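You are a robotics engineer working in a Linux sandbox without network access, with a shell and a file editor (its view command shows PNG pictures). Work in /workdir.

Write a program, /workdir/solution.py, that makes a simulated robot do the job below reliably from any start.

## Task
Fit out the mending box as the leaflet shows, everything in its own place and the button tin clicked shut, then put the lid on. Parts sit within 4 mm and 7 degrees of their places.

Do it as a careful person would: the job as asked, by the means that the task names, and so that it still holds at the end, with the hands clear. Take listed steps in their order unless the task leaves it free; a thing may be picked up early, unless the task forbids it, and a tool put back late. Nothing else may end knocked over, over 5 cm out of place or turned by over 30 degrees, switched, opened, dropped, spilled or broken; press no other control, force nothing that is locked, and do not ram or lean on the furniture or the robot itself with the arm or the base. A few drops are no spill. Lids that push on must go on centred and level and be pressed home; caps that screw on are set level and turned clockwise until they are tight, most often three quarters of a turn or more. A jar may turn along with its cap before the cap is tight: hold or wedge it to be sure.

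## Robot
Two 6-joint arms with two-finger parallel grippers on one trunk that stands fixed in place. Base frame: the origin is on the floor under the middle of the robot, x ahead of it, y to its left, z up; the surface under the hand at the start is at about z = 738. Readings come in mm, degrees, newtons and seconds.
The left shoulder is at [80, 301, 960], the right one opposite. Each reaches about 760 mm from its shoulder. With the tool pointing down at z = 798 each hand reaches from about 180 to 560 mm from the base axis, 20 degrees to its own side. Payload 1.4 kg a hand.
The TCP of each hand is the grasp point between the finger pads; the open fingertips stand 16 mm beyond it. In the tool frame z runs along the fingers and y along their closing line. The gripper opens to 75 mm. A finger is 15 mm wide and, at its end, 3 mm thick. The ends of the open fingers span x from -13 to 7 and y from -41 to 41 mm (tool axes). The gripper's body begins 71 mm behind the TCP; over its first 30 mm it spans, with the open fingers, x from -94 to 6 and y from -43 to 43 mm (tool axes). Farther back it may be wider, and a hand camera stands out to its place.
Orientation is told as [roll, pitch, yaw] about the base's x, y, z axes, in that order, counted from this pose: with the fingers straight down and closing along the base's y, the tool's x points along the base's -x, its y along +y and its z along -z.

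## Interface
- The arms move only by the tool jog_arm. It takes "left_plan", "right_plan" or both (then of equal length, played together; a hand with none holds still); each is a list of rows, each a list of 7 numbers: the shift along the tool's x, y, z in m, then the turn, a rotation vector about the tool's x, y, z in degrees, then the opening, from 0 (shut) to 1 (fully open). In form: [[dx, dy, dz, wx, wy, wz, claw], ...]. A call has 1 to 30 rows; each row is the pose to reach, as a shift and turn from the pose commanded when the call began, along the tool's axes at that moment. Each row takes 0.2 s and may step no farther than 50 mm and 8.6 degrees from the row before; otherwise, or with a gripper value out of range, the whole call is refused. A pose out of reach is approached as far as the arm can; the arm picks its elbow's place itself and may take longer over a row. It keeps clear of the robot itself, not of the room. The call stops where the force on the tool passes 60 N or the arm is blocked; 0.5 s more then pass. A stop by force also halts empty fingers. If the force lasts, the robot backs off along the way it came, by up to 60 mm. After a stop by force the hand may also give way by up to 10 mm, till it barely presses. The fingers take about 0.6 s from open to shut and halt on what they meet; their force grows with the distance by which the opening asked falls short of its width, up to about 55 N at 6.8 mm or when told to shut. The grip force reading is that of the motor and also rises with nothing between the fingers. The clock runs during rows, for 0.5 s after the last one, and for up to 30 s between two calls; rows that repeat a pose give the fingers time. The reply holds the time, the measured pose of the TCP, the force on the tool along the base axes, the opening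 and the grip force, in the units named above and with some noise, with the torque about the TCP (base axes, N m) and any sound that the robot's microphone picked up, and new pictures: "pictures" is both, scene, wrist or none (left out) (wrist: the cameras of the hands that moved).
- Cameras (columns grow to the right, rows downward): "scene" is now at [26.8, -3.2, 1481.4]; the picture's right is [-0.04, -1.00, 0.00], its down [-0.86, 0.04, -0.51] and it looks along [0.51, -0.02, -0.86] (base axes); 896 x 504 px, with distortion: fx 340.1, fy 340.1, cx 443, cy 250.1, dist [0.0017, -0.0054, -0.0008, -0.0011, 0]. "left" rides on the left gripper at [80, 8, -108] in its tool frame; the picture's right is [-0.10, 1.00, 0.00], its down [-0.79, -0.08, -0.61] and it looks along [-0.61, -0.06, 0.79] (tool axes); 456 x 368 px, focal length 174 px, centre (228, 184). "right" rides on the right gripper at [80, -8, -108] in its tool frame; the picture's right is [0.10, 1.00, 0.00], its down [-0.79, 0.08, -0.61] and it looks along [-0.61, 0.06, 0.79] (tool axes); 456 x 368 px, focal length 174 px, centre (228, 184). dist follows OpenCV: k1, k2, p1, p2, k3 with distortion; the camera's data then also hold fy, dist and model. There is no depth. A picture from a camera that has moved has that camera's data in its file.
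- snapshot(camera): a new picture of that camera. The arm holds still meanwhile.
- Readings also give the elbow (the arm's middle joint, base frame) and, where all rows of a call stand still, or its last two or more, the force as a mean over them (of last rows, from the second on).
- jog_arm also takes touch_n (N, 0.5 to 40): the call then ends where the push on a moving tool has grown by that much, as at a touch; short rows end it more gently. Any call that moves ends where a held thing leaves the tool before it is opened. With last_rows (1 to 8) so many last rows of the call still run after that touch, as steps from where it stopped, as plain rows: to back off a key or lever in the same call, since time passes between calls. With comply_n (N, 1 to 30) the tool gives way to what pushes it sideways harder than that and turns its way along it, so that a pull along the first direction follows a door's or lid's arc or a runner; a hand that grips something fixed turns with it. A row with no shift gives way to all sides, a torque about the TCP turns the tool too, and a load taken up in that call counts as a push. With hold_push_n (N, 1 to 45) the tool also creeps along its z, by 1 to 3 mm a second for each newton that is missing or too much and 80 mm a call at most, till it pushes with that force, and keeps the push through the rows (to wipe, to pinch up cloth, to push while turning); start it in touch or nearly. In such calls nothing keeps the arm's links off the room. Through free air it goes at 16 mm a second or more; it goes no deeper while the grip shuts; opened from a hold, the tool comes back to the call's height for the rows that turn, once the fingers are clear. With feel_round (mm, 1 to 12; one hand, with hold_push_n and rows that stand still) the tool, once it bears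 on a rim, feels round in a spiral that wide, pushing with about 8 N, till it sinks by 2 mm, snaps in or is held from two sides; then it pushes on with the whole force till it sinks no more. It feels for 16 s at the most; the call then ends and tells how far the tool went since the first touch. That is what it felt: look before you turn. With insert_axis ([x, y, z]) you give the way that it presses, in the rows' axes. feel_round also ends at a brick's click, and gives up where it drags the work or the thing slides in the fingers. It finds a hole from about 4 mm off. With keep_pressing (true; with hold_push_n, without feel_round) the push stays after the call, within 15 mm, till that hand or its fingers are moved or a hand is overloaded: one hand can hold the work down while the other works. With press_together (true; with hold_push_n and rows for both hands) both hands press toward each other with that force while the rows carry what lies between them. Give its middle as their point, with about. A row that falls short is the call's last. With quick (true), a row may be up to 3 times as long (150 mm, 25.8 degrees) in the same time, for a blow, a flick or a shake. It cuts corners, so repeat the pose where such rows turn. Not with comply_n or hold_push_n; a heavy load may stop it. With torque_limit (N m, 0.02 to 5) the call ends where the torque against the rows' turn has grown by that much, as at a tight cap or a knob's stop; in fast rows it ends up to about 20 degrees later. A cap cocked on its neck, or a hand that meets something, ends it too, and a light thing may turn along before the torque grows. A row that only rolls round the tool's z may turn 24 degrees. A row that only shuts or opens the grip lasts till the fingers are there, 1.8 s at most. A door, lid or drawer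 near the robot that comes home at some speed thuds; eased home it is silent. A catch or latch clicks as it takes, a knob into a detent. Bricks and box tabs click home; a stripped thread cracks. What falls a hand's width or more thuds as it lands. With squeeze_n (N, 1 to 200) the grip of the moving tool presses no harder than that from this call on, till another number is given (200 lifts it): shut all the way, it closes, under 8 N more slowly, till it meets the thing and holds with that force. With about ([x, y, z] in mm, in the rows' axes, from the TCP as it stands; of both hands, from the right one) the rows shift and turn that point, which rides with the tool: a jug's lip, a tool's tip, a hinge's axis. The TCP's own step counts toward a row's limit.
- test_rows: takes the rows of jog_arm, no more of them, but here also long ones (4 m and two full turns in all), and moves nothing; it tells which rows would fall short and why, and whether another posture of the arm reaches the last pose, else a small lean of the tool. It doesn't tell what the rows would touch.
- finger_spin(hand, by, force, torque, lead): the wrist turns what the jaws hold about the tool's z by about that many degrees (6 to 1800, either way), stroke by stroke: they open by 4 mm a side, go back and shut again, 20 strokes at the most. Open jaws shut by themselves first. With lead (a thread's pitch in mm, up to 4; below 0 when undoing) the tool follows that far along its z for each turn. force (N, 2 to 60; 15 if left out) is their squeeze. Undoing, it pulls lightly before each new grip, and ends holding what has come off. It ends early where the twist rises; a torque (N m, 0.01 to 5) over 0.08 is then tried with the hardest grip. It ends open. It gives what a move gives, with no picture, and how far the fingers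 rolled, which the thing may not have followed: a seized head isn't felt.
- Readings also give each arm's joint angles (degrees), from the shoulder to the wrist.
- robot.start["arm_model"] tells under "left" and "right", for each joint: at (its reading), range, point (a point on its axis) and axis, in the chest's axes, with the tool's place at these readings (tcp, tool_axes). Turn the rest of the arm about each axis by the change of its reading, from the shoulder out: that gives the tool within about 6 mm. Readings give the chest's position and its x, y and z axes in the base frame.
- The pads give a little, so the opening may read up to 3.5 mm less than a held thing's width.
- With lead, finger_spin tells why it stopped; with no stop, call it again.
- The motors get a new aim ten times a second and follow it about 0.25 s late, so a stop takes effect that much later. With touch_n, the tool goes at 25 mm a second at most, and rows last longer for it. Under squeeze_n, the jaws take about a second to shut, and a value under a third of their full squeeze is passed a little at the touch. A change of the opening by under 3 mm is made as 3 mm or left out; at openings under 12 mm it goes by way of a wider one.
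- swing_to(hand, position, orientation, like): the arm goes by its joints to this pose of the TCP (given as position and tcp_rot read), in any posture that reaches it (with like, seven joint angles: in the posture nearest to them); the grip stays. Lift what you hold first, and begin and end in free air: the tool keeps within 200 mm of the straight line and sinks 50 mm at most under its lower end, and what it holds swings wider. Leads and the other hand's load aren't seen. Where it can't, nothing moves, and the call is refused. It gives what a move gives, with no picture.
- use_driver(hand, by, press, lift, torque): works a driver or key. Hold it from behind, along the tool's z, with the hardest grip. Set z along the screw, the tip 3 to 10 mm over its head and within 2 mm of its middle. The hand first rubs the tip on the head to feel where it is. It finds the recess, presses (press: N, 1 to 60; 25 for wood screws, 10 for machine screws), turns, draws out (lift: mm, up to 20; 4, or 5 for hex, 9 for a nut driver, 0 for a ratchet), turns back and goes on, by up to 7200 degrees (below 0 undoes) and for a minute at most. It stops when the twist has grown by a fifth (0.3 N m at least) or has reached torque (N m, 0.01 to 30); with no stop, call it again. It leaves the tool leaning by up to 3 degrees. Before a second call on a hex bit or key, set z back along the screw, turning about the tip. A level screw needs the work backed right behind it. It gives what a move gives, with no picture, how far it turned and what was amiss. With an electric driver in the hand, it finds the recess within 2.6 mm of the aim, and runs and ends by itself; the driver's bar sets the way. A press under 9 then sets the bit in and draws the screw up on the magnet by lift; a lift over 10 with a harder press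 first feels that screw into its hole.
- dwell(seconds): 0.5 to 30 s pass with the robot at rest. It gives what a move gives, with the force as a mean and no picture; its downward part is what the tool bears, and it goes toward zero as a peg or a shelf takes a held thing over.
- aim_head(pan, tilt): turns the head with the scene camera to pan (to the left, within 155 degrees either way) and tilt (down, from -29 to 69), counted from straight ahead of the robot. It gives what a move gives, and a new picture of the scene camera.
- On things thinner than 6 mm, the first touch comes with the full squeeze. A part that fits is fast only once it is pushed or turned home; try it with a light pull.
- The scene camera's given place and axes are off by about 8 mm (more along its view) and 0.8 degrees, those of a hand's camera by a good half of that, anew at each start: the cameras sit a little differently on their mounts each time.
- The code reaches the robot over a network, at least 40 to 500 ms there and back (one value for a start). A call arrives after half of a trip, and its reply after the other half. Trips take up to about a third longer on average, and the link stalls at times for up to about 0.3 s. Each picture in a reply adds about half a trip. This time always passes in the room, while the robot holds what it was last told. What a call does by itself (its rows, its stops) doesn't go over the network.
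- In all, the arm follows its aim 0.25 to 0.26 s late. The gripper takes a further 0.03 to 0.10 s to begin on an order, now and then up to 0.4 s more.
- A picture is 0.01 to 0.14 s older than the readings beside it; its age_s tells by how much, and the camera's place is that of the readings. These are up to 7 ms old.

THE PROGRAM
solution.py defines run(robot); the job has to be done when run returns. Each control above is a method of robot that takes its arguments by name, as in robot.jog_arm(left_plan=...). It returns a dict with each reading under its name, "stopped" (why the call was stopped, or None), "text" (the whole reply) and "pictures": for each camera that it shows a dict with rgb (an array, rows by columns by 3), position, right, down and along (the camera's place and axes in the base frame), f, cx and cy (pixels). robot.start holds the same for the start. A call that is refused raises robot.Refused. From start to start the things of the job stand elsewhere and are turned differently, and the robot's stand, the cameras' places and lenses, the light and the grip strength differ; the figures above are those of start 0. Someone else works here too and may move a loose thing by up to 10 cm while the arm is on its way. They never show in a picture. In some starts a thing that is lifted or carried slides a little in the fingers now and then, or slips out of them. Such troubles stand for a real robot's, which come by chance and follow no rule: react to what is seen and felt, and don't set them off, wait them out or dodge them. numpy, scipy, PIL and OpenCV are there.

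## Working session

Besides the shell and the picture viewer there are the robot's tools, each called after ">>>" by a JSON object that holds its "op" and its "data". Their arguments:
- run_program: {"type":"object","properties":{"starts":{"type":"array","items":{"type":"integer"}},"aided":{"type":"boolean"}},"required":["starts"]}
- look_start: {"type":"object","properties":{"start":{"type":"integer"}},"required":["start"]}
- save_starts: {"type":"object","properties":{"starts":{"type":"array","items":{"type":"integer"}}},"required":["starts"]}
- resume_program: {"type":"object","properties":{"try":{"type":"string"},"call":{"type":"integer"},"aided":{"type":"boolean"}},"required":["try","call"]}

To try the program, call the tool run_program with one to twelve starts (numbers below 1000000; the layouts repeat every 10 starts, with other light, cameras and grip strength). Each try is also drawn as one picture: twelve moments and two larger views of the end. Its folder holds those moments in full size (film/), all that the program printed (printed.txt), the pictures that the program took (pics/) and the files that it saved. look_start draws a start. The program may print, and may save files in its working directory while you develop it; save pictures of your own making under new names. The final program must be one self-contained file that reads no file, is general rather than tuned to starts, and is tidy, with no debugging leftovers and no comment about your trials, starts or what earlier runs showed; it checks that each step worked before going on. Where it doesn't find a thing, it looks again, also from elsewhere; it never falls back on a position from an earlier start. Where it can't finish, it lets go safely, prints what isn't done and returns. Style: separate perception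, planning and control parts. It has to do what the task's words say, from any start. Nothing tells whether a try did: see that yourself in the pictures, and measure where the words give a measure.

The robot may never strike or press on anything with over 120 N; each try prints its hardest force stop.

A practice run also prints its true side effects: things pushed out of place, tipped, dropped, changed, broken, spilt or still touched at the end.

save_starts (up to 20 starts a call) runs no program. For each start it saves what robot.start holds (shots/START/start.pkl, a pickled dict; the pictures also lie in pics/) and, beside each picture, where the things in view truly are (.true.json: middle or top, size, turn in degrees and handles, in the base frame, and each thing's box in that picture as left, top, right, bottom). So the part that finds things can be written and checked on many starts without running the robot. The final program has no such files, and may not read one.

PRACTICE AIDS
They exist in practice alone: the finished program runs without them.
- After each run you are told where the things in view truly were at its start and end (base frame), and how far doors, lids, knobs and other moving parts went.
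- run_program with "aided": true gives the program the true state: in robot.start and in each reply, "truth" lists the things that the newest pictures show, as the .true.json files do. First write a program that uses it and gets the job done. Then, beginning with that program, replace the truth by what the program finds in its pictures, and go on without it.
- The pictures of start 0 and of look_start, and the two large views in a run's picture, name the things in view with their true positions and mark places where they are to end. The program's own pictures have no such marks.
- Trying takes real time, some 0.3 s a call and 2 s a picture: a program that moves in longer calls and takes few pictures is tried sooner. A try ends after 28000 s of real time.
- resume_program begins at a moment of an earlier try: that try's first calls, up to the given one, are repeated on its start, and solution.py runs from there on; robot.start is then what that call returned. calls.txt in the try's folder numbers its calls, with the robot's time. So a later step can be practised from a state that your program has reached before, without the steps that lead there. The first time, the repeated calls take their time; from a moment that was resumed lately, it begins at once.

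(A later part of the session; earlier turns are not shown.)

```bash
cd /workdir && cat src/d_calibration.py; cat src/e_world.py
```

```text
def tool_read(reply, side):
    T = pose(reply[side + "_position"])
    T[:3, :3] = Rotation.from_euler("xyz", reply[side + "_tcp_rot"], degrees=True).as_matrix() * [-1, 1, -1]
    return T


class Calibration:
    """A Kalman filter for the errors of arms and cameras, with the box as its measuring mark."""

    ARM_SPREADS = {
        "base": (2.5, 2.5, 3.0, 0.3, 0.3, 0.01),
        "joints": (0.6, 0.4, 0.4, 2.2, 1.8, 2.2),
        "sag": (0.3, 0.15, 0.08),
        "play": (0.08, 0.05, 0.04, 0.06, 0.04, 0.08),
        "tool": (0.8, 0.5, 1.3, 0.3, 0.3, 0.3),
    }
    USUAL_SAG = np.array([0.4, 0.1, 0.22])
    LAG = np.array([0.10, 0.06, 0.02, 0.03, 0.03, 0.05])
    TRUE_POSTURE = np.array([0.0, 35.0, 70.0, 75.0, 0.0, 0.0])

    def __init__(self, start):
        spreads = {"box": (200, 200, 15, 30), "scale": (0.05,), "scene": (5, 5, 9, 0.6, 0.6, 0.6)}
        spreads.update({(side, key): spread for side in SIDES for key, spread in self.ARM_SPREADS.items()})
        ends = np.cumsum([len(spread) for spread in spreads.values()])
        self.slots = {key: np.arange(end - len(spreads[key]), end) for key, end in zip(spreads, ends)}
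        self.state, self.covariance = np.zeros(ends[-1]), np.diag(np.concatenate(list(spreads.values())) ** 2)
        self.state[self.slots["scale"]] = 1.0
        self.joints = {side: joints_for(side, tool_read(start, side)) for side in SIDES}
        self.sense = {side: np.zeros(6) for side in SIDES}
        self.mounts = {side: inverse(tool_read(start, side)) @ View(start["pictures"][side]).told for side in SIDES}

    def __getitem__(self, key):
        return self.state[self.slots[key]]

    @property
    def box_pose(self):
        return pose(self["box"][:3], UP * self["box"][3])

    @property
    def scale(self):
        return self["scale"][0]

    def joint_errors(self, side, joints):
        """By how much the joints truly stand beyond their readings."""
        levers = np.subtract(*(np.sin(np.radians(np.cumsum(q[1:4]))) for q in (joints, self.TRUE_POSTURE)))
        loads = np.cumsum((levers * [0.55, 0.35, 0.1])[::-1])[::-1] / [1.0, 0.45, 0.1]
        sag = np.r_[0, (self.USUAL_SAG + self[side, "sag"]) * loads, 0, 0]
        return self[side, "joints"] + self[side, "play"] + sag - self.LAG * self.sense[side]

    def base_error(self, side):
        """The arm's misplacement as a whole; straight ahead the joints' errors hardly shift the TCP."""
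        read, true = (joint_frames(side, self.TRUE_POSTURE + error)[-1][:3, 3] for error in (0, self[side, "joints"]))
        return moved(np.eye(4), self[side, "base"][:3] + read - true, self[side, "base"][3:], read)

    def true_tool(self, side, read):
        joints = joints_for(side, read)
        bent = joint_frames(side, joints + self.joint_errors(side, joints))[-1] @ inverse(joint_frames(side, joints)[-1])
        return self.base_error(side) @ bent @ read @ pose(*self[side, "tool"].reshape(2, 3))

    def reading_for(self, side, tool):
        """The reading at which the tool truly has this pose."""
        read = tool
        for _ in range(4):
            read = moved(read, *difference(tool, self.true_tool(side, read)).reshape(2, 3))
        return read

    def room(self, side, tools):
        """How far tool poses lie within the arm's range: in degrees of a joint, or in mm of its stretch."""
        joints = joints_for(side, inverse(self.base_error(side)) @ tools) - self[side, "joints"]
        rooms = np.minimum(joints - JOINT_LIMITS[0], JOINT_LIMITS[1] - joints)
        rooms[..., 2] = np.minimum(rooms[..., 2], 515.6 - 516.2 * np.cos(np.radians(joints[..., 2] - 13.8) / 2))
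        return rooms.min(-1)

    def camera_pose(self, view):
        if view.camera == "scene":
            return view.told @ pose(*self["scene"].reshape(2, 3))
        return self.true_tool(view.camera, tool_read(view.reply, view.camera)) @ self.mounts[view.camera]

    def travelled(self, side, read):
        """Follows the arm: each joint lags against its last turn, and its other play is forgotten as it turns."""
        turns = joints_for(side, read) - self.joints[side]
        self.joints[side] = self.joints[side] + turns
        self.sense[side] = np.clip(self.sense[side] + turns / 0.12, -1, 1)
        slots = self.slots[side, "play"]
        kept = np.exp(-np.abs(turns).max() / 25) * (0.8 + 0.2 * np.exp(-np.abs(turns) / 0.3))
        self.state[slots] *= kept
        self.covariance[slots] *= kept[:, None]
        self.covariance[:, slots] *= kept
        self.covariance[slots, slots] += (1 - kept ** 2) * np.square(self.ARM_SPREADS["play"])

    def box_may_have_moved(self, distance):
        slots = self.slots["box"]
        self.covariance[slots, slots] += np.square([distance, distance, 0, distance / 2.5])

    def fix_frame(self):
        """From now on the box's present pose and size count as true, so that things found stay where they are."""
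        slots = np.r_[self.slots["box"], self.slots["scale"]]
        tied = self.covariance[slots]
        self.covariance = self.covariance - tied.T @ np.linalg.solve(tied[:, slots] * (1 + 1e-6), tied)

    def mount_camera(self, side, views):
        """Finds how a camera sits on its hand from the open fingers, which stay sharp in the mean of its views."""
        view, given = copy.copy(views[0]), self.mounts[side]
        view.rgb = np.mean([v.rgb for v in views], 0)
        sight = view, Body("fingers", finger_solids(FULL_OPENING), np.eye(4)), [Body("palm", palm_solids(FULL_OPENING), np.eye(4))]

        def arrange(x):
            view.T = moved(given, x[:3] * 3, x[3:] * 0.3)

        search(arrange, grid(*[(3, 0.33)] * 3, *[(0, 1)] * 3), sight)
        given = view.T
        fit(arrange, 6, lambda: [sight], (6, 4, 2))
        self.mounts[side] = view.T

    def learn(self, view, box, noise, limit=np.inf):
        """Takes in a view that was fitted to the box, unless it is more surprising than the limit.

        noise is the covariance of the camera's fitted pose. Returns the surprise, which is about 6 as a rule.
        """
        seen = inverse(box.T) @ view.T

        def misfit(state):
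            self.state = state
            scaled = seen.copy()
            scaled[:3, 3] *= self.scale / box.scale
            return difference(self.box_pose @ scaled, self.camera_pose(view))

        before = state = self.state.copy()
        for _ in range(2):
            base = misfit(state)
            J = np.array([misfit(state + 1e-4 * e) - base for e in np.eye(len(state))]).T / 1e-4
            news = J @ (state - before) - base
            weight = np.linalg.inv(J @ self.covariance @ J.T + noise)
            gain = self.covariance @ J.T @ weight
            state = before + gain @ news
        self.state, surprise = before, news @ weight @ news
        if surprise < limit:
            self.state, self.covariance = state, self.covariance - gain @ J @ self.covariance
            self.covariance = (self.covariance + self.covariance.T) / 2
        return surprise


USUAL_TABLE = 740.0
LONG, LARGE = 80, 150
DOUBTFUL, SURE = 0.09, 0.25

# How far a pose may be off, as three shifts and three turns: for a thing at liberty, in its holder and between the fingers.
LOOSE, SEATED, HELD = (4, 4, 5, 10, 10, 10), (1.5, 1.5, 2.5, 3, 3, 3), (3, 1, 3, 2, 7, 2)


def resting(thing):
    slide = max(2 * thing.grain, 3.5)
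    return slide, slide, 0.9, 0.3, 0.3, min(np.degrees(1.5 * slide / thing.reach), 12)


def best(bodies):
    return max(filter(None, bodies), key=lambda body: body.merit, default=None)


class World:
    """What is known about the things on the table, and how pictures add to it."""

    def __init__(self, start):
        self.calibration = Calibration(start)
        self.box = Thing("box", box_solids())
        self.table, self.top = USUAL_TABLE, (np.abs(MAP[..., :2] - (500, 100)) < (300, 600)).all(-1)
        self.balance = dict.fromkeys(("scene", *SIDES), 1)
        self.trays, self.furniture, self.steps, self.parts = [], [], [], []

    def fixed(self):
        return [thing for thing in (self.box, PLATFORM, *self.trays, *self.furniture) if thing.T is not None]

    def known(self, but=None):
        return [part for part in self.parts if part.T is not None and (but is None or part.name != but.name)]

    def neighbours(self, thing):
        return [part for part in self.known(thing) if part.reach <= LARGE]

    def ground(self, point):
        """The height of what lies under a point."""
        for holder in self.trays + [self.box] * bool(self.parts):
            if (np.abs(holder.inward(point)[:2]) < holder.bounds[0, 1, :2]).all():
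                return self.table + holder.bounds[0, 1, 2] * holder.scale
        return self.table

    def seat(self, part):
        return self.box.T @ part.seat

    def lookouts(self):
        """Places over which to look for something that is missing, the likeliest first."""
        holders = self.trays[:1] + [self.box]
        places = [holder.outward(np.multiply(holder.bounds[0, 1], corner)) for holder in holders
                  for corner in ((0.5, 0.5, 0), (-0.5, -0.5, 0), (0.6, -0.6, 0), (-0.6, 0.6, 0))]
        reached = np.min([np.linalg.norm((MAP - SHOULDERS[side])[..., :2], axis=-1) for side in SIDES], 0) < 700
        spread = MAP[::55, ::55][(self.top & reached & ~footprints(self.furniture + holders))[::55, ::55]]
        return places + sorted(spread, key=lambda place: length(place - holders[0].centre))

    # ---- views

    def view(self, reply, camera):
        view = View(reply["pictures"][camera], camera, reply)
        view.rgb = view.rgb * self.balance[camera]
        return self.place_camera(view)

    def place_camera(self, view):
        """Gives the view the camera pose and the hands that the readings imply."""
        view.T, view.spotter, view.hands = self.calibration.camera_pose(view), None, []
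        for side in SIDES:
            tool = self.calibration.true_tool(side, tool_read(view.reply, side))
            view.hands.append(hand_body(round(view.reply[side + "_grip_width"])).at(tool))
            view.hands += limb_bodies(side, tool) if side != view.camera else []
        return view

    def balance_colours(self, views):
        """Takes the colour cast of one camera from how it sees the lining of the empty box."""
        floor = self.box.outward(grid((120, 8), (70, 8), (0, 1)) + UP * FLOOR)
        seen = np.vstack([view.sample(view.project(floor)[None])[0][view.sees(floor, [self.box] + view.hands, 0.1)]
                          for view in views]) + 1
        cast = np.median(seen / seen.mean(1, keepdims=True), 0) * np.mean(PAINT["lining"]) / PAINT["lining"]
        self.balance[views[0].camera] = gains = np.float32(cast ** -0.7)
        for view in views:
            view.rgb, view.spotter = view.rgb * gains, None

    def spotter(self, view, thing):
        backdrop = [body for body in self.fixed() + self.known() if body.reach > LARGE and body.name != thing.name] + view.hands
        if view.spotter is None or view.spotter.backdrop != backdrop:
            view.spotter = Spotter(view, backdrop, self.table, self.top)
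        return view.spotter

    def in_view(self, part, view):
        """The share of the part that the view shows."""
        return view.sees(part.samples(), self.fixed() + self.known(part) + view.hands, 5).mean()

    # ---- the box as the measuring mark

    def register(self, view, swing=0.0, limit=40):
        """Fits the camera of a view to the box and learns from that; swing is how far its aim may be off."""
        expected = self.place_camera(view).T
        own = view.hands[0 if view.camera == "left" else -1] if view.camera in SIDES else None

        def sight():
            hands = [body.at(view.T @ inverse(expected) @ body.T) if body is own else body for body in view.hands]
            return view, self.box, self.known() + self.trays + hands

        def aim(x):
            view.T = moved(expected, turn=x, about=own.outward((-44, 0, -100)) if own else None)

        def arrange(x):
            view.T = moved(guess, *(x * spreads).reshape(2, 3))

        if swing:
            search(aim, grid(*[(swing, swing / 10)] * 3), sight())
        guess, spreads = view.T, np.repeat((10.0, 3.0) if swing else (4.0, 1.0), 3)
        _, covariance, outlines = fit(arrange, 6, lambda: [sight()], (8, 6, 4, 2) if swing else (5, 2))
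        view.agreement = agreement(outlines, 30)
        noise = 0.6 * covariance * np.outer(spreads, spreads) + np.diag(np.repeat((0.05, 0.01), 3)) ** 2
        view.surprise = self.calibration.learn(view, self.box, noise, limit) if view.agreement > 0.35 else np.inf
        self.move_box(self.calibration.box_pose)
        self.place_camera(view)
        view.registered = view.surprise < limit
        return view.registered

    def move_box(self, T):
        for part in self.known():
            if part.seated:
                part.T = T @ inverse(self.box.T) @ part.T
        self.calibration.state[:4] = [*T[:3, 3], heading(T[:3, 0])]
        self.box.T, self.box.scale, self.table = self.calibration.box_pose, self.calibration.scale, T[2, 3]

    # ---- poses of single things

    def fitted(self, thing, T, views, spreads, axes=np.eye(3)):
        """The thing in the pose near T at which its edges fall on those in the views, of which the last counts as true."""
        body, views = thing.at(T), [copy.copy(view) for view in views]
        centre, cameras = body.centre, [view.T for view in views]

        def arrange(x):
            body.T = moved(T, *(x[:6] * spreads).reshape(2, 3) @ axes.T, centre)
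            for view, camera, shift in zip(views, cameras, x[6:].reshape(-1, 3)):
                view.T = moved(camera, shift * (0.25 if view.registered and views[-1].registered else 1.0))

        scenery = self.fixed() + self.known(thing)
        spans = (7, 5, 3, 2) if thing.reach > LONG else (3, 2) if views[-1].camera == "scene" else (6, 3, 2)
        outlines = fit(arrange, 3 + 3 * len(views), lambda: [(view, body, scenery + view.hands) for view in views], spans)[2]
        body.agreement = agreement(outlines, 4)
        return body

    def rated(self, body, views):
        """Notes on a fitted body how much of the pictures it explains, and how certain that makes it."""
        areas = [Patch(self.spotter(view, body), body, body.centre, self.neighbours(body), 0).match(body.T)[:2]
                 for view in views if view.shows(view.project(body.centre))]
        explained, in_view = np.sum(areas + [(0, 0)], 0)
        if body.reach > LONG:
            explained = max(explained, in_view * (body.agreement - 0.45))
        body.merit = explained * (body.agreement + 0.15)
        body.certainty = body.merit / (in_view + 0.15 * body.reach ** 2)
        return body

    def rested(self, thing, T, view):
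        """The nearest resting pose, at the same place in the view, and how many mm it differs from T."""
        ups = np.array([(rest @ thing.symmetries)[:, 2, :3] for rest in thing.rests]).reshape(-1, 3) @ T[:3, :3].T
        up, centre = ups[ups[:, 2].argmax()], thing.at(T).centre
        T = moved(T, turn=unit(np.cross(up, UP)) * angle_between(up, UP), about=centre)
        drop, ray = self.ground(centre) - thing.at(T).foot, unit(centre - view.eye)
        shift = np.r_[ray[:2] * drop * ray[2] / max(ray[2] ** 2, 0.3), drop]
        return moved(T, shift), np.hypot(drop, np.radians(angle_between(up, UP)) * min(thing.reach, 40))

    def refined(self, thing, T, views):
        """The thing fitted and rated near T: at rest on the ground, unless the pictures show that it leans or lies higher."""
        level, off = self.rested(thing, T, views[-1])
        still = self.rated(self.fitted(thing, level, views, resting(thing)), views)
        if off > 3 or len(views) > 1:
            free = self.rated(self.fitted(thing, T if off > 3 else still.T, views, LOOSE), views)
            if self.rested(thing, free.T, views[-1])[1] > 3 and free.merit > still.merit + (off <= 3) * 0.1 * abs(still.merit):
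                return free
        return still

    def spotted(self, thing, views, area):
        """The best match for the thing within an area of the table, as seen in the last view; None if there is none."""
        spotter, others, matches = self.spotter(views[-1], thing), self.neighbours(thing), []
        ways = thing.ways_to_rest(np.degrees(3 * thing.grain / thing.reach))
        middle = np.mean([thing.at(rest).centre[2] - thing.at(rest).foot for rest in thing.rests])
        for place in spotter.places(thing, self.table + middle + 3, others, area, 5 if thing.reach < LARGE else 8):
            patch = Patch(spotter, thing, place, others, max(0.55 * thing.reach, 12))
            foot = [*place[:2], self.ground(place) if isinstance(thing, Part) else self.table]
            found = sorted((patch.match(thing.standing(way, foot)) for way in ways), key=lambda match: -match[0])
            matches += [match for k, match in enumerate(found[:12]) if all(
                thing.gap(match[2], better[2])[1] > 40 for better in found[:k])]
        matches.sort(key=lambda match: -match[0])
        return best(self.refined(thing, T, views) for gain, _, T in matches[:5] if gain > max(0.45 * matches[0][0], 0))

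    def review(self, part, views):
        """Fits a loose part anew to the views that show it, and forgets its place if it is not there."""
        shares = [self.in_view(part, view) for view in views]
        views = [view for view, share in zip(views, shares) if share > 0.3]
        if not views:
            return False
        body = self.refined(part, part.T, views)
        if body.certainty < (SURE if body.agreement < 0.65 else DOUBTFUL):
            near = np.linalg.norm(MAP[..., :2] - part.centre[:2], axis=-1) < part.reach + 20
            body = best([body, self.spotted(part, views, near)])
        if body.agreement < 0.6 and len(views) > 1:
            ray = unit(views[-1].eye - body.centre)
            body = best([body] + [self.refined(part, moved(body.T, ray * nearer), views) for nearer in (9, 18, 30)])
        if body.certainty > DOUBTFUL:
            part.T, part.certainty = body.T, body.certainty
        elif max(shares) > 0.6:
            part.forget()
        return body.certainty > DOUBTFUL

    def search_for(self, parts, views):
        """Looks for parts in the last view, the plainest first, and keeps each match that is better than what was known."""
        for part in sorted(parts, key=lambda part: -part.reach + {"black": 11, "white": 12}.get(part.paint, 0)):
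            body = self.spotted(part, views, grown(self.top, 12 if part.reach < LONG else -20) & ~footprints(self.furniture))
            if body and body.certainty > max(part.certainty, DOUBTFUL):
                part.T, part.certainty = body.T, body.certainty

    def notch_side(self, part, views):
        """Above zero if a divider's notch shows where its pose has it, below zero if it shows at the other end."""
        evidence = 0.0
        for view in views:
            face = 2.1 * np.sign(part.inward(view.eye)[1])
            spots = np.array([[[(end * part.notch + x, face, z) for x in np.arange(-8, 8.1)] for z in np.arange(13, 20.1)]
                              for end in (1, -1)])
            points = part.outward(spots.reshape(-1, 3))
            rows = view.sees(points, self.fixed() + self.known(part) + view.hands, 1).reshape(spots.shape[:3]).all((0, 2))
            if rows.sum() > 2:
                strips = np.log(view.sample(view.project(points)[None]).reshape(spots.shape)[:, rows] + 20)
                profile = np.median(strips - strips[:, :, [0, 1, -2, -1]].mean(2, keepdims=True), 1)
                evidence -= np.diff(np.linalg.norm(profile, axis=-1)[:, 4:-4].max(1))[0]
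        return evidence

    def in_hand(self, part, tool, views):
        """The held part fitted to the views, or None if they do not show it between the fingers."""
        body = self.fitted(part, part.T, views, HELD, tool[:3, :3])
        if body.agreement < 0.6:
            slips = [moved(part.T, turn=tool[:3, 1] * angle, about=carry(tool, (0, 0, 8))) for angle in
                     np.array([-1, -0.5, -0.2, 0.2, 0.5, 1]) * min(2400 / part.reach, 80)]
            slips += [moved(part.T, way * far) for way in (-UP, tool[:3, 0], -tool[:3, 0]) for far in (6, 13)]
            body = max([body] + [self.fitted(part, T, views, HELD, tool[:3, :3]) for T in slips], key=lambda b: b.agreement + 0.08 * (b is body))
        return body if body.agreement > 0.35 else None

    def check_seat(self, part, views):
        """Notes and returns whether the views show the part in its place."""
        seat = self.seat(part)
        bodies = [self.rated(self.fitted(part, T, views, spreads), views) for T, spreads in ((seat, SEATED), (part.T, LOOSE))]
        body = bodies[int(bodies[1].agreement > bodies[0].agreement + 0.12)]
        shift, turn = part.gap(body.T, seat)
        part.T, part.certainty, part.seated = body.T, body.certainty, body.agreement > 0.4 and shift < 3.5 and turn < 6
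        if body.agreement <= 0.4 and body.certainty < DOUBTFUL:
            part.forget()
        return part.seated

    # ---- the table as a whole

    def mapped(self, views, feature, height=0):
        """The cells of the table's map in which any of the views shows a feature."""
        spotters = [self.spotter(view, self.box) for view in views]
        return np.any([spotter.mapped(getattr(spotter, feature), self.table + height) for spotter in spotters], 0)

    def find_top(self, views):
        """Maps the table's top from views of the head's camera."""
        bare = self.mapped(views, "bare")
        found = pieces(grown(grown(bare, -14), 14))
        if found:
            corners = corners_of(np.vstack([cells for cells in found if len(cells) > 0.12 * len(found[0])]))
            border = bare & grown(self.mapped(views, "clear") & ~bare, 6)
            tops = (covered([rectangle_round(corners, angle)]) for angle in np.arange(0, 90, 0.5))
            self.top = max(tops, key=lambda top: (top & border & ~grown(top, -12)).sum())
        for view in views:
            view.spotter = None

    def find_large(self, thing, views):
        return best(self.spotted(thing, [view], grown(self.top, -60)) for view in views)

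    def find_box(self, views):
        self.find_top(views)
        box = self.find_large(self.box, views)
        if box is None:
            return False
        self.calibration.box_may_have_moved(30)
        self.move_box(raised(box.T, self.table - box.T[2, 3]))
        return sum(self.register(view, 2, np.inf) for view in views) > 0

    def survey(self, views):
        """Once the box is found, finds the other large things in views of the head's camera."""
        self.steps = leaflet_steps(self.box.scale)
        self.parts, self.trays, self.furniture = sum(self.steps, []), [], []
        self.find_top([self.place_camera(view) for view in views])
        lid = self.find_large(self.parts[-1], views)
        if lid:
            self.parts[-1].T, self.parts[-1].certainty = lid.T, DOUBTFUL
        self.find_trays(views)
        self.find_furniture(views)

    def find_trays(self, views):
        """The tray with the stands is known by its shape, any other by having the same colour."""
        tray = Thing("notions tray", notions_tray_solids(), self.box.scale)
        tray.grain = 8.0
        tray = self.find_large(tray, views)
        if tray is None:
            return
        self.trays = [tray]
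        fittings = Thing(tray.name, tray.solids[5:], tray.scale)
        tray.T = max((tray.T, tray.T @ spin(180)), key=lambda T: self.fitted(fittings, T, views, resting(fittings)).agreement)
        tray.T = self.fitted(tray, tray.T, views, resting(tray)).T
        alike = self.mapped(views, "like_tray", TRAY_FLOOR) & grown(self.top, -10) & ~grown(footprints([tray, self.box]), 15)
        for cells in pieces(grown(alike, -5), 45)[:1]:
            middle, size, angle = cv2.minAreaRect(np.float32(cells[:, :2]))
            if min(size) > 150:
                self.trays.append(Body("tray", tray_solids(np.add(size, 10) / 2), pose((*middle, self.table), UP * angle)))

    def find_furniture(self, views):
        """What is large and not yet known is the leaflet, if it has no vivid colours, or else a basket."""
        large = [body for body in [self.box] + self.trays + self.known() if body.reach > LARGE]
        hidden = covered(views[0].on_level(views[0].project(body.outward(body.corners)), self.table) for body in large)
        bare = grown(grown(self.mapped(views, "bare"), -13), 13)
        unknown = grown(self.top & self.mapped(views, "clear") & ~bare & ~grown(hidden, 6), -20)
        vivid = self.mapped(views, "vivid")
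        for cells in pieces(grown(unknown, -30), 30):
            area = grown(grown(covered([cells]), 45) & unknown, 20)
            if vivid[area].mean() < 0.06 and area.sum() * CELL ** 2 > LARGE ** 2:
                self.furniture.append(self.leaflet_behind(MAP[area], views))
            else:
                self.furniture.append(Body("basket", basket_solids(corners_of(MAP[area])), pose(UP * self.table)))

    def leaflet_behind(self, cells, views):
        """The leaflet that hides these cells: it stands on their longest side that faces the robot."""
        corners = corners_of(cells)
        inward = np.cross(UP, np.roll(corners, -1, 0) - corners)
        T = spin(heading(inward[inward[:, 0].argmax()]))
        xs, ys, _ = (cells @ T[:3, :3]).T
        foot = ys[xs < xs.min() + 25]
        T, scale = T @ pose((xs.min(), (foot.min() + foot.max()) / 2, self.table)), np.ptp(foot) / LEAFLET_WIDTH
        leaflet = Body("leaflet", leaflet_solids())

        def arrange(x):
            leaflet.T, leaflet.scale = T @ pose((8 * x[0], 8 * x[1], 0), (0, 2 * x[2], 2 * x[3])), scale + 0.03 * x[4]

        fit(arrange, 5, lambda: [(view, leaflet, self.fixed() + view.hands) for view in views], (8, 5, 2))
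        return leaflet
```

```bash
cd /workdir && cat src/f_planning.py
```

```text
# ======================================================================================
# Planning
# ======================================================================================

CEILING = 88.0
APART = 42.0
REGRIP = 5.0
PLAY = 11.0

# How far beyond the TCP a pinch may lie, and what counts against that.
DEPTHS = ((3, 0.0), (8, 0.2), (12, 1.2), (18, 5.0))


def other(side):
    return SIDES[side == "left"]


def arm_bodies(side, tool):
    return [hand_body(FULL_OPENING).at(tool)] + limb_bodies(side, tool)


def drawn_in(side, azimuth, roll=0.0):
    """The pose of a hand that is held high and near its shoulder."""
    return joint_frames(side, (azimuth, 3, 102, 68, 0, roll))[-1]


class Grips:
    """Ways to hold a part: poses of the tool in the part's frame, with the width held and what counts against each."""

    def __init__(self, grips):
        self.poses, self.widths, self.flaws = map(np.array, zip(*grips))

    @classmethod
    def of(cls, part):
        grips, body = [], part.at(np.eye(4))
        for rank, (point, closing, width) in enumerate(part.pinches):
            for y in (closing, -closing)[:1 + (part.turns != ROUND)]:
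                pinch = pose(point)
                pinch[:3, :3] = np.c_[np.cross(y, np.roll(y, 1)), y, np.roll(y, 1)]
                for angle, (depth, flaw) in itertools.product(np.arange(0, 360, 7.5), DEPTHS):
                    grip = pinch @ pose(turn=(0, angle, 0)) @ pose(-UP * depth)
                    touches = body.distance(carry(grip, [(0, width / 2 - 1.5, min(depth, 12))]), 5)[0] < 0.5
                    if touches and body.distance(carry(grip, hand_points(round(width) + 8)), 5).min() > 2:
                        grips.append((grip, width, flaw + 0.5 * rank))
        return cls(grips)


class Station:
    """A pose in which a part is taken up or put down; onward is the cost of getting it from there to its seat."""

    def __init__(self, T, mouth=0.0, onward=np.inf):
        self.T, self.mouth, self.onward, self.costs = T, mouth, onward, None


class Planner:
    """Chooses grips, places, viewpoints and paths. Its costs are about 1 for each slight risk."""

    def __init__(self, world):
        self.world, self.grips, self.random = world, {}, np.random.default_rng(0)

    def grips_for(self, part):
        if part.name not in self.grips:
            self.grips[part.name] = Grips.of(part)
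        return self.grips[part.name]

    # ---- grips

    def rate(self, part, station, side, grips, without=None):
        """For each grip, the cost and the pose of the best way to have the hand at a station."""
        tools = (station.T @ part.symmetries)[None] @ grips.poses[:, None]
        tilt, slant = np.degrees(np.arccos(-tools[..., 2, 2].clip(-1, 1))), np.degrees(np.abs(tools[..., 2, 1]))
        some = np.nonzero((tilt < 80) & (slant < np.minimum(slant.min(1, keepdims=True) + 4, 35)))
        costs = np.full(tilt.shape, np.inf)
        above = tools[some] + np.outer([0, 0, station.mouth + 15, 0], [0, 0, 0, 1])
        room = np.minimum(*(self.world.calibration.room(side, poses) for poses in (tools[some], above)))
        costs[some] = np.where(room > 0.3, 5 / (room.clip(0) + 1) + (tilt[some] / 45) ** 2 + (slant[some] / 15) ** 2, np.inf)
        for width in np.unique(grips.widths):
            some = np.nonzero(np.isfinite(costs) & (grips.widths == width)[:, None])
            if len(some[0]):
                costs[some] += self.tightness(tools[some], round(width + PLAY / 2), (part, without))
        return costs.min(1), tools[np.arange(len(tools)), costs.argmin(1)]

    def tightness(self, tools, opening, ignored):
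        """The cost of how near a hand in each of some poses, and on its way down there, comes to things."""
        world, hand = self.world, hand_points(opening)
        leeway = 1 + np.linalg.norm(hand - (0, 0, 10), axis=1) / 45
        points = carry_all(tools, hand)
        floor = np.minimum(clearance(points, world.trays, 15), points[..., 2] - world.table)
        bodies = [body for body in world.fixed() + world.known() if body not in world.trays and body not in ignored]
        beside = clearance(points, bodies, 25)
        beside[:, ::2] = np.minimum(beside[:, ::2], clearance(points[:, ::2] + UP * 25, bodies, 25))
        beside = np.minimum(beside, clearance(points + UP * 65, [PLATFORM] + world.furniture, 25))
        floor, beside = (np.where(gaps < limit, gaps / leeway, 15).min(1) for gaps, limit in ((floor, 15), (beside, 25)))
        return np.where((floor > 0.5) & (beside > -1), 3 / (floor.clip(0) + 0.5) + 18 / (beside.clip(-1) + 1.6) - 1.2, np.inf)

    def opening_for(self, part, tool, width):
        """The opening that leaves the fingers the most room between a part and its neighbours."""
        plays = np.array([1.8, 1.4, 1, 0.75, 0.5]) * PLAY
        openings = np.minimum(width + plays, FULL_OPENING).round()
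        return openings[np.argmin([self.tightness(tool[None], opening, (part,))[0] + 30 / play for opening, play in zip(openings, plays)])]

    def costs_at(self, part, station, without=None):
        """The cost of each grip at a station, for each hand."""
        if station.costs is None:
            station.costs, station.tools = map(np.array, zip(*(
                self.rate(part, station, side, self.grips_for(part), without) for side in SIDES)))
        return station.costs

    # ---- routes of parts

    def free_spots(self, part):
        """Places on the table and its trays that have the most room round them."""
        world = self.world
        things = [Body("", [solid], tray.T, tray.scale) for tray in world.trays for solid in tray.solids[1:]]
        room = room_within(grown(world.top, -25) & ~footprints([world.box, PLATFORM] + things + world.furniture + world.known(part)))
        reaches = np.array([np.linalg.norm((MAP - SHOULDERS[side])[..., :2], axis=-1) for side in SIDES])
        merit = np.where((room > part.reach + 5) & (reaches.min(0) < 600) & (reaches.min(0) > 200),
                         np.minimum(room, 70) - 0.2 * reaches.max(0).clip(520, 750), -np.inf)
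        spots = []
        while len(spots) < 7 and np.isfinite(merit.max()):
            spot = MAP[np.unravel_index(merit.argmax(), merit.shape)]
            merit[np.linalg.norm(MAP - spot, axis=-1) < 110] = -np.inf
            spots.append(spot + UP * world.ground(spot))
        return spots

    def stopovers(self, part, seat):
        """Stations at which a part can be put down and taken anew on the way to its seat."""
        world, flaws = self.world, self.grips_for(part).flaws
        stations = [Station(world.seat(twin), twin.mouth) for twin in world.parts
                    if part.notch and twin.notch and twin is not part and not twin.seated]
        if part.paint != "ply":
            stations = [Station(part.standing(way, spot)) for spot in self.free_spots(part) for way in part.ways_to_rest(45)]
        for _ in range(3):
            onward = np.min([self.costs_at(part, station) + station.onward for station in stations + [seat]], 0)
            for station in stations:
                station.onward = (station.costs + flaws + onward).min() + REGRIP
        return stations

    def seat_station(self, part):
        return Station(self.world.seat(part), part.mouth, 0.0)

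    def pick(self, part, aside=False):
        """How to take a part up to get it to its seat, or else aside: the cost, hand, tool pose, width and stations ahead."""
        start, seat, grips = Station(part.T), self.seat_station(part), self.grips_for(part)
        taking, stations = self.costs_at(part, start) + grips.flaws, [seat][aside:]
        if not np.isfinite(taking).any():
            return np.inf, None, None, None, []
        totals = taking + self.costs_at(part, seat)
        if aside or totals.min() > taking.min() + (seat.costs + grips.flaws).min() + REGRIP:
            stations += [station for station in self.stopovers(part, seat) if part.gap(station.T, part.T)[0] > 20 + 100 * aside]
            totals = taking + np.min([station.costs + station.onward for station in stations] + [taking + np.inf], 0)
        chance = self.random.random(totals.shape) * part.failures
        hand, grip = np.unravel_index((totals + chance).argmin(), totals.shape)
        return totals[hand, grip], SIDES[hand], start.tools[hand, grip], grips.widths[grip], stations

    def put(self, part, side, grip, width, stations):
        """Where to put a part as it is now held: the cost, the station and the tool's pose there."""
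        choice = np.inf, None, None
        for station in sorted(stations, key=lambda station: station.onward):
            if station.onward < choice[0]:
                (cost,), (tool,) = self.rate(part, station, side, Grips([(grip, width, 0)]))
                choice = min(choice, (cost + station.onward, station, tool), key=lambda option: option[0])
        return choice

    def difficulty(self, part, without=None):
        """The least cost of taking a part up at all."""
        return (self.costs_at(part, Station(part.T), without) + self.grips_for(part).flaws).min()

    def hindrance(self, part):
        """A loose part that had better be moved before this one is taken, if there is one."""
        cost, culprit = min(self.difficulty(part), 60), None
        for neighbour in self.world.neighbours(part) if cost > 3 * REGRIP else ():
            if not neighbour.seated and length(neighbour.centre - part.centre) < part.reach + neighbour.reach + 110:
                detour = self.difficulty(part, neighbour) + 2 * REGRIP
                if detour < cost and detour + self.difficulty(neighbour) < cost:
                    cost, culprit = detour + self.difficulty(neighbour), neighbour
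        return culprit

    def press(self, part):
        """The hand, and its pose, to bear on the middle of a lid with shut fingers."""
        top = pose(UP * part.corners[:, 2].max() * part.scale)
        fingers = Grips((top @ spin(turn) @ pose(turn=(0, 180 + tilt, 0)) @ pose((-1, 0, -15)), 0, 0)
                        for tilt in range(-50, 51, 5) for turn in range(0, 360 // part.turns, 15))
        options = [(*self.rate(part, Station(part.T), side, fingers), side) for side in SIDES]
        costs, tools, side = min(options, key=lambda option: option[0].min())
        return side, tools[costs.argmin()]

    # ---- viewpoints

    def viewpoint(self, side, tools, body, eyes=(), margin=18.0, busy=False):
        """A pose from which a hand's camera sees a body well, and differently from some eyes, with its cost.

        tools are the present poses of both hands; busy tells that the other one cannot make way.
        """
        world, mount, count = self.world, self.world.calibration.mounts[side], 900
        low, high = np.transpose([(-25, 25), (115, 190), (-40, 40), (-105, 105), (-0.4, 0.4), (-0.7, -0.2), (140, 260)])
        draws = self.random.uniform(low, high, (count, 7))
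        turns = Rotation.from_euler("ZYX", draws[:, :3] + (heading(body.centre - SHOULDERS[side]), 0, 0), degrees=True)
        distance = draws[:, 6] + margin + 90 * (np.arange(count) % 5 == 0)
        poses = np.tile(np.eye(4), (count, 1, 1))
        poses[:, :3, :3] = (turns * Rotation.from_euler("z", draws[:, 3:4], degrees=True)).as_matrix()
        aims = carry(mount, unit(np.c_[draws[:, 4:6], np.ones(count)]) * distance[:, None])
        poses[:, :3, 3] = body.centre - np.einsum("nij,nj->ni", poses[:, :3, :3], aims)
        points, lenses = carry_all(poses, hand_points(FULL_OPENING)[::2]), carry_all(poses, mount[None, :3, 3])[:, 0]
        arm = arm_bodies(other(side), tools[other(side)]) if busy else []
        feasible = ((world.calibration.room(side, poses) > 4) & (points[..., 2].min(1) > world.table + CEILING + margin - 18)
                    & (clearance(points, world.fixed() + world.known(), margin).min(1) >= margin)
                    & (clearance(points, arm, APART + 25).min(1) >= APART + 25))
        rays = unit(lenses - body.centre)
        joints = joints_for(side, poses)
        costs = distance / 60 + np.abs(joints - joints_for(side, tools[side])).max(1) / 120 + (-OUTWARD[side] * joints[:, 0] / 45).clip(0) ** 3
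        costs += sum(2.5 * np.abs(rays @ unit(eye - body.centre)) ** 3 for eye in eyes) + 6 * np.maximum(0.6 - rays[:, 2], 0)
        hiding = [thing for thing in world.fixed() + world.known() if thing.name != body.name] + arm
        sizes = np.ptp(body.corners, axis=0)
        faces = np.abs(rays @ body.T[:3, :3]) @ (sizes.min() / sizes)
        options = [(costs[k] - 1.5 * min(faces[k], 1) + 5 * (1 - unhidden(body.samples(), lenses[k], hiding, 5).mean()), poses[k])
                   for k in np.argsort(np.where(feasible, costs - 1.5 * faces, np.inf))[:min(feasible.sum(), 30)]
                   if self.limb_room(side, poses[k], arm) > 20]
        options.sort(key=lambda option: option[0])
        return next((option for option in options[:8] if not busy or self.path(
            side, tools, option[1], hand_points(FULL_OPENING)[::2])[1] > 18), (np.inf, None))

    # ---- paths

    def limb_room(self, side, tool, arm):
        """How far the forearm and wrist stay from the other arm and the furniture."""
        joints = np.array([frame[:3, 3] for frame in joint_frames(side, joints_for(side, tool))])
        points = np.vstack([np.linspace(joints[2], joints[3], 7), joints[4]])
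        return min(clearance(points, arm, 150).min() - APART, clearance(points, self.world.furniture, 100).min()) - 42

    def path(self, side, tools, goal, points):
        """Poses that take a hand over the things to its goal, and the room that they leave.

        points lie on the hand and on what it holds, in the tool's frame.
        """
        world, arm = self.world, arm_bodies(other(side), tools[other(side)])
        ends = [joints_for(side, T) for T in (tools[side], goal)]
        near = [drawn_in(side, joints[0], joints[5]) for joints in ends]

        def aloft(T, ceiling):
            return raised(T, max(world.table + ceiling - carry(T, points)[:, 2].min(), 0))

        def room(poses):
            hand = carry_all(np.array(poses), points)
            beside = clearance(hand, world.furniture + [PLATFORM], 25).min(1)
            allowance = np.max([25 - beside[k] - 0.15 * np.abs(hand - hand[k]).max((1, 2)) for k in (0, -1)], 0)
            return min((beside + allowance.clip(0)).min(), clearance(hand, arm, APART + 25).min() - APART,
                       *(self.limb_room(side, T, arm) for T in poses[::-2]))

        options = []
        for ceiling, detour in ((CEILING, []), (1.7 * CEILING, []), (CEILING, near[:1]), (CEILING, near[1:]), (CEILING, near)):
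            stops = [joints_for(side, T) for T in (aloft(tools[side], ceiling), *detour, aloft(goal, ceiling))]
            poses = [tools[side], aloft(tools[side], ceiling)]
            for a, b in zip(stops, stops[1:]):
                poses += [aloft(joint_frames(side, q)[-1], ceiling) for q in np.linspace(a, b, 2 + int(np.abs(a - b).max() / 4))[1:-1]]
            poses += [aloft(goal, ceiling), goal]
            options.append((poses, room(poses)))
            if options[-1][1] > 18:
                break
        return max(options, key=lambda option: option[1])
```

```bash
cd /workdir && cat src/g_control.py
```

```text
# ======================================================================================
# Control
# ======================================================================================

class Mishap(Exception):
    """A step has not gone as planned."""


class Load:
    """A part in a hand; grip is the tool's pose in the part's frame and width the opening that it takes."""

    def __init__(self, side, part, grip, width):
        self.side, self.part, self.grip, self.width = side, part, grip, width


class Arms:
    """Moves the hands to true poses and takes their pictures."""

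    def __init__(self, robot, world, planner):
        self.robot, self.world, self.planner, self.reply = robot, world, planner, robot.start
        self.commanded = {side: tool_read(robot.start, side) for side in SIDES}
        self.opening = dict.fromkeys(SIDES, FULL_OPENING)
        self.load, self.clicked = None, False

    def tool(self, side):
        return self.world.calibration.true_tool(side, tool_read(self.reply, side))

    def tools(self):
        return {side: self.tool(side) for side in SIDES}

    def width(self, side):
        return self.reply[side + "_grip_width"]

    def jog(self, plans, **options):
        """Plays rows through the readings given for each hand; returns whether the call was stopped."""
        for side, readings in plans.items():
            steps = [difference(inverse(self.commanded[side]) @ T, np.eye(4)) for T in readings]
            options[side + "_plan"] = [np.r_[step[:3] / 1000, step[3:], self.opening[side] / FULL_OPENING].tolist() for step in steps]
        self.reply = self.robot.jog_arm(**options)
        self.clicked |= "click" in self.reply["text"]
        stopped = bool(self.reply["stopped"])
        for side, readings in plans.items():
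            read = tool_read(self.reply, side)
            for T in (readings[:1] if stopped else readings) + [read]:
                self.world.calibration.travelled(side, T)
            lag = difference(read, readings[-1]).reshape(2, 3)
            squares = (lag * lag).sum(1, keepdims=True)
            self.commanded[side] = read if stopped else moved(readings[-1], *lag * squares / (squares + [[9.0], [1.0]]))
        self.mind_load()
        return stopped

    def mind_load(self):
        load = self.load
        if load:
            load.part.T = self.tool(load.side) @ inverse(load.grip)
            if self.width(load.side) < 0.4 * load.width:
                load.part.forget()
                self.load = None
                raise Mishap("it slipped out of the fingers")

    def follow(self, side, tools, step=30.0, **options):
        """Moves through true poses in rows of at most so many mm; returns whether it was stopped."""
        ahead = [self.world.calibration.reading_for(side, tool) for tool in tools]
        while ahead:
            readings = []
            for last, T in zip([self.commanded[side]] + ahead, ahead):
                rows = int(np.ceil((np.linalg.norm(difference(T, last).reshape(2, 3), axis=1) / (step, 6.5)).max()))
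                readings += [between(last, T, (k + 1) / rows) for k in range(rows)]
            if readings and self.jog({side: readings[:24]}, **options):
                return True
            ahead = readings[24:]
        return False

    def slide(self, side, tool, step=12.0, **options):
        return self.follow(side, [tool], step, **options)

    def lower(self, side, tool, force):
        """Moves down to a pose until something resists; returns how far above the pose it has ended."""
        height = self.tool(side)[2, 3]
        while self.slide(side, tool, 5.0, touch_n=force) and self.tool(side)[2, 3] < height - 0.8:
            height = self.tool(side)[2, 3]
        return self.tool(side)[2, 3] - tool[2, 3]

    def travel(self, side, goal):
        """Goes over the things to a pose, after taking the other arm out of the way if need be."""
        points = hand_points(round(max(self.width(side), self.opening[side])))[::2]
        if self.load and self.load.side == side:
            points = np.vstack([points, self.load.part.at(inverse(self.load.grip)).outward(self.load.part.corners)])
        poses, room = self.planner.path(side, self.tools(), goal, points)
        for azimuth in (0, 60):
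            if room <= 18:
                self.draw_in(other(side), azimuth)
                poses, room = self.planner.path(side, self.tools(), goal, points)
        if room < 0:
            raise Mishap("there is no clear way for the hand")
        if self.follow(side, poses[1:]):
            raise Mishap("the arm met something on its way")

    def draw_in(self, side, azimuth):
        """Takes an empty hand high and near its shoulder, and at least so many degrees round to its own side."""
        if self.load and self.load.side == side:
            return
        joints, outward = joints_for(side, self.tool(side)), OUTWARD[side]
        for goal in drawn_in(side, joints[0], joints[5]), drawn_in(side, outward * max(outward * joints[0], azimuth), joints[5] / 2):
            self.follow(side, self.planner.path(side, self.tools(), goal, hand_points(FULL_OPENING)[::2])[0][1:], 45.0)

    def set_fingers(self, side, opening, squeeze=200):
        self.opening[side] = min(opening, FULL_OPENING)
        self.jog({side: [self.commanded[side]]}, squeeze_n=squeeze)

    def look(self, *sides):
        """Views of the hands' cameras, taken at one moment."""
        self.jog({side: [self.commanded[side]] for side in sides}, pictures="wrist")
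        return [self.world.view(self.reply, side) for side in sides]

    def overview(self):
        """Views of the whole table from the head, with the arms out of the way."""
        for side in SIDES:
            self.draw_in(side, 88)
        return [self.world.view(self.robot.aim_head(pan=pan, tilt=56), "scene") for pan in (30, -15)]


class Job:
    """Puts the parts in, step by step, and sees to it that each has got to its place."""

    TRIES = 7

    def __init__(self, robot):
        self.world = World(robot.start)
        self.planner = Planner(self.world)
        self.arms = Arms(robot, self.world, self.planner)

    # ---- looking

    def look(self, *sides):
        """Views of the hands' cameras, set right by the box where they show it."""
        world, views = self.world, self.arms.look(*sides)
        for view in views:
            if length(view.eye - world.box.centre) < 400 and view.shows(view.project(world.box.centre)):
                world.register(view) or self.find_box_again(view)
        return [world.place_camera(view) for view in views]

    def find_box_again(self, view):
        self.world.calibration.box_may_have_moved(2)
        return self.world.register(view, 2)

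    def go_to_see(self, body, sides=SIDES, eyes=(), margin=18.0):
        """Takes the better placed of some hands to where it sees a body; returns that hand, or None."""
        tools = self.arms.tools()
        _, tool, side = min(((*self.planner.viewpoint(side, tools, body, eyes, margin, bool(self.arms.load)), side) for side in sides), key=lambda o: o[0])
        if tool is None:
            return None
        self.arms.opening[side] = FULL_OPENING
        self.arms.travel(side, tool)
        return side

    def view_of(self, body, views=(), sides=SIDES):
        """A list with one more view of a body, unless no hand can get to see it."""
        side = self.go_to_see(body, sides, [view.eye for view in views])
        return [*views, *(self.look(side) if side else ())]

    def get_bearings(self):
        """Finds the box, learns the errors of arms and cameras from views of it, and then finds all else."""
        world, overview = self.world, self.arms.overview()
        if not world.find_box(overview):
            raise Mishap("the box was not found")
        world.balance_colours(overview)
        world.survey(overview)
        for side in SIDES[::-1]:
            views = []
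            while len(views) < 7 and self.go_to_see(world.box, [side], [view.eye for view in views], 45 if len(views) < 3 else 20):
                views += self.arms.look(side)
                if len(views) == 3:
                    world.calibration.mount_camera(side, views)
                for view in views if len(views) >= 3 else ():
                    view.registered or world.register(view, 7, 100)
            if sum(view.registered for view in views) < 3:
                raise Mishap(f"the {side} hand's camera does not make out the box")
            world.balance_colours([world.place_camera(view) for view in views])
        world.calibration.fix_frame()
        world.survey(overview)
        self.search_overview(overview)

    def search_overview(self, overview):
        for view in overview:
            self.world.search_for([part for part in self.world.parts if part.certainty < SURE and not part.seated], [view])

    def examine(self, part, side=None):
        """Looks closely at a loose part and its neighbours; returns the views, or none if the part is not there."""
        world, views = self.world, []
        sides = [side or min(SIDES, key=lambda s: length(part.centre - SHOULDERS[s]))]
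        for count in range(4):
            views = self.view_of(part, views, sides)
            found = world.review(part, views)
            if part.T is None:
                return []
            plain = part.certainty > SURE and abs(part.T[2, 2]) > 0.99
            if found and (abs(world.notch_side(part, views)) > 0.6 if part.notch else plain or count > 0):
                break
        for neighbour in world.neighbours(part):
            if not neighbour.seated and length(neighbour.centre - part.centre) < part.reach + neighbour.reach + 45:
                world.review(neighbour, views)
        if part.notch and world.notch_side(part, views) < 0:
            part.T = part.T @ spin(180)
        return views

    def find(self, part):
        """Views that show a part where it now is; it is searched for from near and from afar if need be."""
        world = self.world
        views = self.examine(part) if part.T is not None else []
        places = [part.last_seen] * (part.last_seen is not None) + [None, *world.lookouts(), None]
        while not views and places:
            place = places.pop(0)
            if place is None:
                self.search_overview(self.arms.overview())
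            else:
                for view in self.view_of(part.at(part.standing(np.eye(4), (*place[:2], world.ground(place))))):
                    world.search_for([p for p in world.parts if p.T is None], [view])
            views = self.examine(part) if part.T is not None else []
        if not views:
            raise Mishap("it was not found")
        return views

    # ---- handling

    def take(self, part, side, tool, width, views):
        """Picks a part up with a planned grip, which is aimed anew as the hand comes near."""
        world, arms = self.world, self.arms
        planned, grip = part.T, inverse(part.T) @ tool
        arms.opening[side] = self.planner.opening_for(part, tool, width)
        arms.travel(side, raised(tool, max(45, part.outward(part.corners)[:, 2].max() + 40 - tool[2, 3])))
        for height in (45, 0):
            if not world.review(part, views[-1:] + self.look(side)) and (height or part.T is None):
                raise Mishap("it is no longer where it was")
            if part.gap(part.T, planned)[0] > 8 or part.gap(part.T, planned)[1] > 20:
                raise Mishap("it has moved")
            tool = part.likest(part.T, planned) @ grip
            if height:
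                arms.slide(side, raised(tool, arms.tool(side)[2, 3] - tool[2, 3] - 8))
            if arms.lower(side, tool, 5) > 4:
                raise Mishap("the fingers met something")
        arms.set_fingers(side, 0, part.squeeze)
        if not width - 4.5 < arms.width(side) < width + 3 or arms.width(side) < 0.4:
            arms.set_fingers(side, arms.width(side) + PLAY + width * (arms.width(side) < width))
            raise Mishap("the fingers did not close on it as they should")
        arms.load = Load(side, part, inverse(part.likest(part.T, planned)) @ arms.tool(side), arms.width(side))
        part.seated = False
        arms.slide(side, raised(tool, max(world.table + CEILING - part.foot, 20)), 10.0)

    def sight_load(self, watcher):
        """Finds how the held part sits in the fingers; returns the views."""
        load = self.arms.load
        views = self.look(*filter(None, (watcher, load.side)))
        self.arms.mind_load()
        body = self.world.in_hand(load.part, self.arms.tool(load.side), views)
        if body:
            load.part.T, load.grip = body.T, inverse(body.T) @ self.arms.tool(load.side)
        return views

    def watcher_for(self, body):
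        """Takes the free hand to where it sees a body from another side than the hand that holds it."""
        side = self.arms.load.side
        return self.go_to_see(body, [other(side)], [carry(self.arms.tool(side), self.world.calibration.mounts[side][:3, 3])])

    def bring(self, stations):
        """Carries the held part over the best of some stations; returns that one and the hand that watches."""
        arms, load, watcher = self.arms, self.arms.load, None
        for _ in range(3):
            grip = load.grip
            cost, station, tool = self.planner.put(load.part, load.side, grip, load.width, stations)
            if cost > 6 * REGRIP and len(stations) == 1:
                stations = stations + self.planner.stopovers(load.part, stations[0])
                cost, station, tool = self.planner.put(load.part, load.side, grip, load.width, stations)
            if tool is None:
                raise Mishap("it cannot be put down as it is held")
            arms.travel(load.side, raised(tool, max(self.world.table + CEILING - load.part.at(station.T).foot, station.mouth + 15)))
            watcher = self.watcher_for(load.part.at(raised(station.T, station.mouth))) if station.mouth else None
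            self.sight_load(watcher)
            if np.all(np.linalg.norm(difference(load.grip, grip).reshape(2, 3), axis=1) < (5, 8)):
                break
        return station, watcher

    def aim(self, target, height):
        """The pose of the tool that has the held part so high over a target."""
        load = self.arms.load
        return raised(load.part.likest(target, load.part.T), height) @ load.grip

    def insert(self, station, watcher):
        """Lines the held part up over its holder and lowers it in."""
        world, arms, load = self.world, self.arms, self.arms.load
        seat = inverse(world.box.T) @ station.T if station.onward else load.part.seat
        for attempt in range(4):
            for _ in range(3):
                arms.slide(load.side, self.aim(world.box.T @ seat, station.mouth + 6))
                self.sight_load(watcher)
                shift, turn = difference(self.aim(world.box.T @ seat, 0), arms.tool(load.side)).reshape(2, 3)
                if length(shift[:2]) + np.radians(length(turn)) * load.part.reach < 2:
                    break
            target = moved(world.box.T @ seat, ring(3)[attempt - 1] * 0.8 * (attempt > 1))
            arms.slide(load.side, self.aim(target, station.mouth + 4))
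            if arms.lower(load.side, self.aim(target, -4), 4 + attempt) < 6.5 or load.part.lid:
                return
            world.calibration.box_may_have_moved(0.3)
            arms.slide(load.side, raised(arms.tool(load.side), 4))
        raise Mishap("it does not go into its holder")

    def let_go(self):
        """Opens the fingers a little and lifts them clear."""
        arms, load = self.arms, self.arms.load
        arms.load = None
        arms.set_fingers(load.side, load.width + 0.7 * PLAY)
        arms.slide(load.side, raised(arms.tool(load.side), 55), 8.0)

    def set_down(self, target):
        self.arms.slide(self.arms.load.side, self.aim(target, 12))
        self.arms.lower(self.arms.load.side, self.aim(target, -4), 2)
        self.let_go()

    def press_home(self, part):
        """Presses on the middle of a lid, harder and harder until it clicks."""
        arms = self.arms
        side, tool = self.planner.press(part)
        arms.opening[side], arms.clicked = 0, False
        arms.travel(side, raised(tool, 15))
        for force in (15, 30, 45):
            if not arms.clicked:
                arms.lower(side, raised(tool, -8), 4)
                arms.jog({side: [arms.commanded[side]] * 12}, hold_push_n=force, insert_axis=(-tool[2, :3]).tolist())
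                arms.jog({side: [arms.commanded[side]] * 12}, hold_push_n=1, insert_axis=(-tool[2, :3]).tolist())
                arms.slide(side, raised(tool, 5))
        arms.slide(side, raised(tool, 50))

    def check(self, part, views=()):
        """Whether a part is seen in its place; it is looked at from more sides before it counts as out of it."""
        body = part.at(self.world.seat(part))
        for _ in range(3):
            part.T = body.T if part.T is None else part.T
            if views and self.world.check_seat(part, views):
                return True
            views = self.view_of(body, views)[-2:]
        return self.world.check_seat(part, views)

    def advance(self, part, aside=False):
        """Takes a part up once and puts it into its seat or, failing that, where it is better placed for it."""
        views = self.find(part)
        culprit = None if aside else self.planner.hindrance(part)
        if culprit:
            return self.advance(culprit, True)
        cost, side, tool, width, stations = self.planner.pick(part, aside)
        if not np.isfinite(cost):
            raise Mishap("no hand can get it to its place")
        self.take(part, side, tool, width, views)
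        station, watcher = self.bring(stations)
        if not station.mouth:
            return self.set_down(station.T)
        self.insert(station, watcher)
        self.let_go()
        self.world.calibration.box_may_have_moved(0.3)
        if not station.onward:
            if part.lid:
                self.press_home(part)
            if not self.check(part, self.look(*filter(None, (watcher, side)))):
                raise Mishap("it does not sit in its place")

    def recover(self):
        """Puts down what is held, on a free spot."""
        arms, load = self.arms, self.arms.load
        if load:
            arms.slide(load.side, raised(arms.tool(load.side), max(self.world.table + CEILING - load.part.foot, 1)))
            stations = self.planner.stopovers(load.part, self.planner.seat_station(load.part))
            self.set_down(self.bring(stations)[0].T)

    def fit_out(self):
        for step in self.world.steps:
            while pending := [part for part in step if not part.seated and part.failures < self.TRIES]:
                self.attempt(min(pending, key=self.urgency))

    def urgency(self, part):
        """Within a step, parts that are easy to get at come first, and of those the ones with the longest way."""
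        if part.T is None:
            return int(part.failures), True, 0.0
        return int(part.failures), self.planner.difficulty(part) > 3 * REGRIP, -length(self.world.seat(part)[:3, 3] - part.centre)

    def attempt(self, part):
        part.failures += 0.25
        try:
            self.advance(part)
        except Mishap as mishap:
            part.failures, part.trouble = part.failures + 0.75, str(mishap)
            self.recover()


def run(robot):
    job = Job(robot)
    job.get_bearings()
    job.fit_out()
    for part in job.world.parts:
        if not part.seated:
            print(f"Not done: the {part.name} is not in its place.")
```

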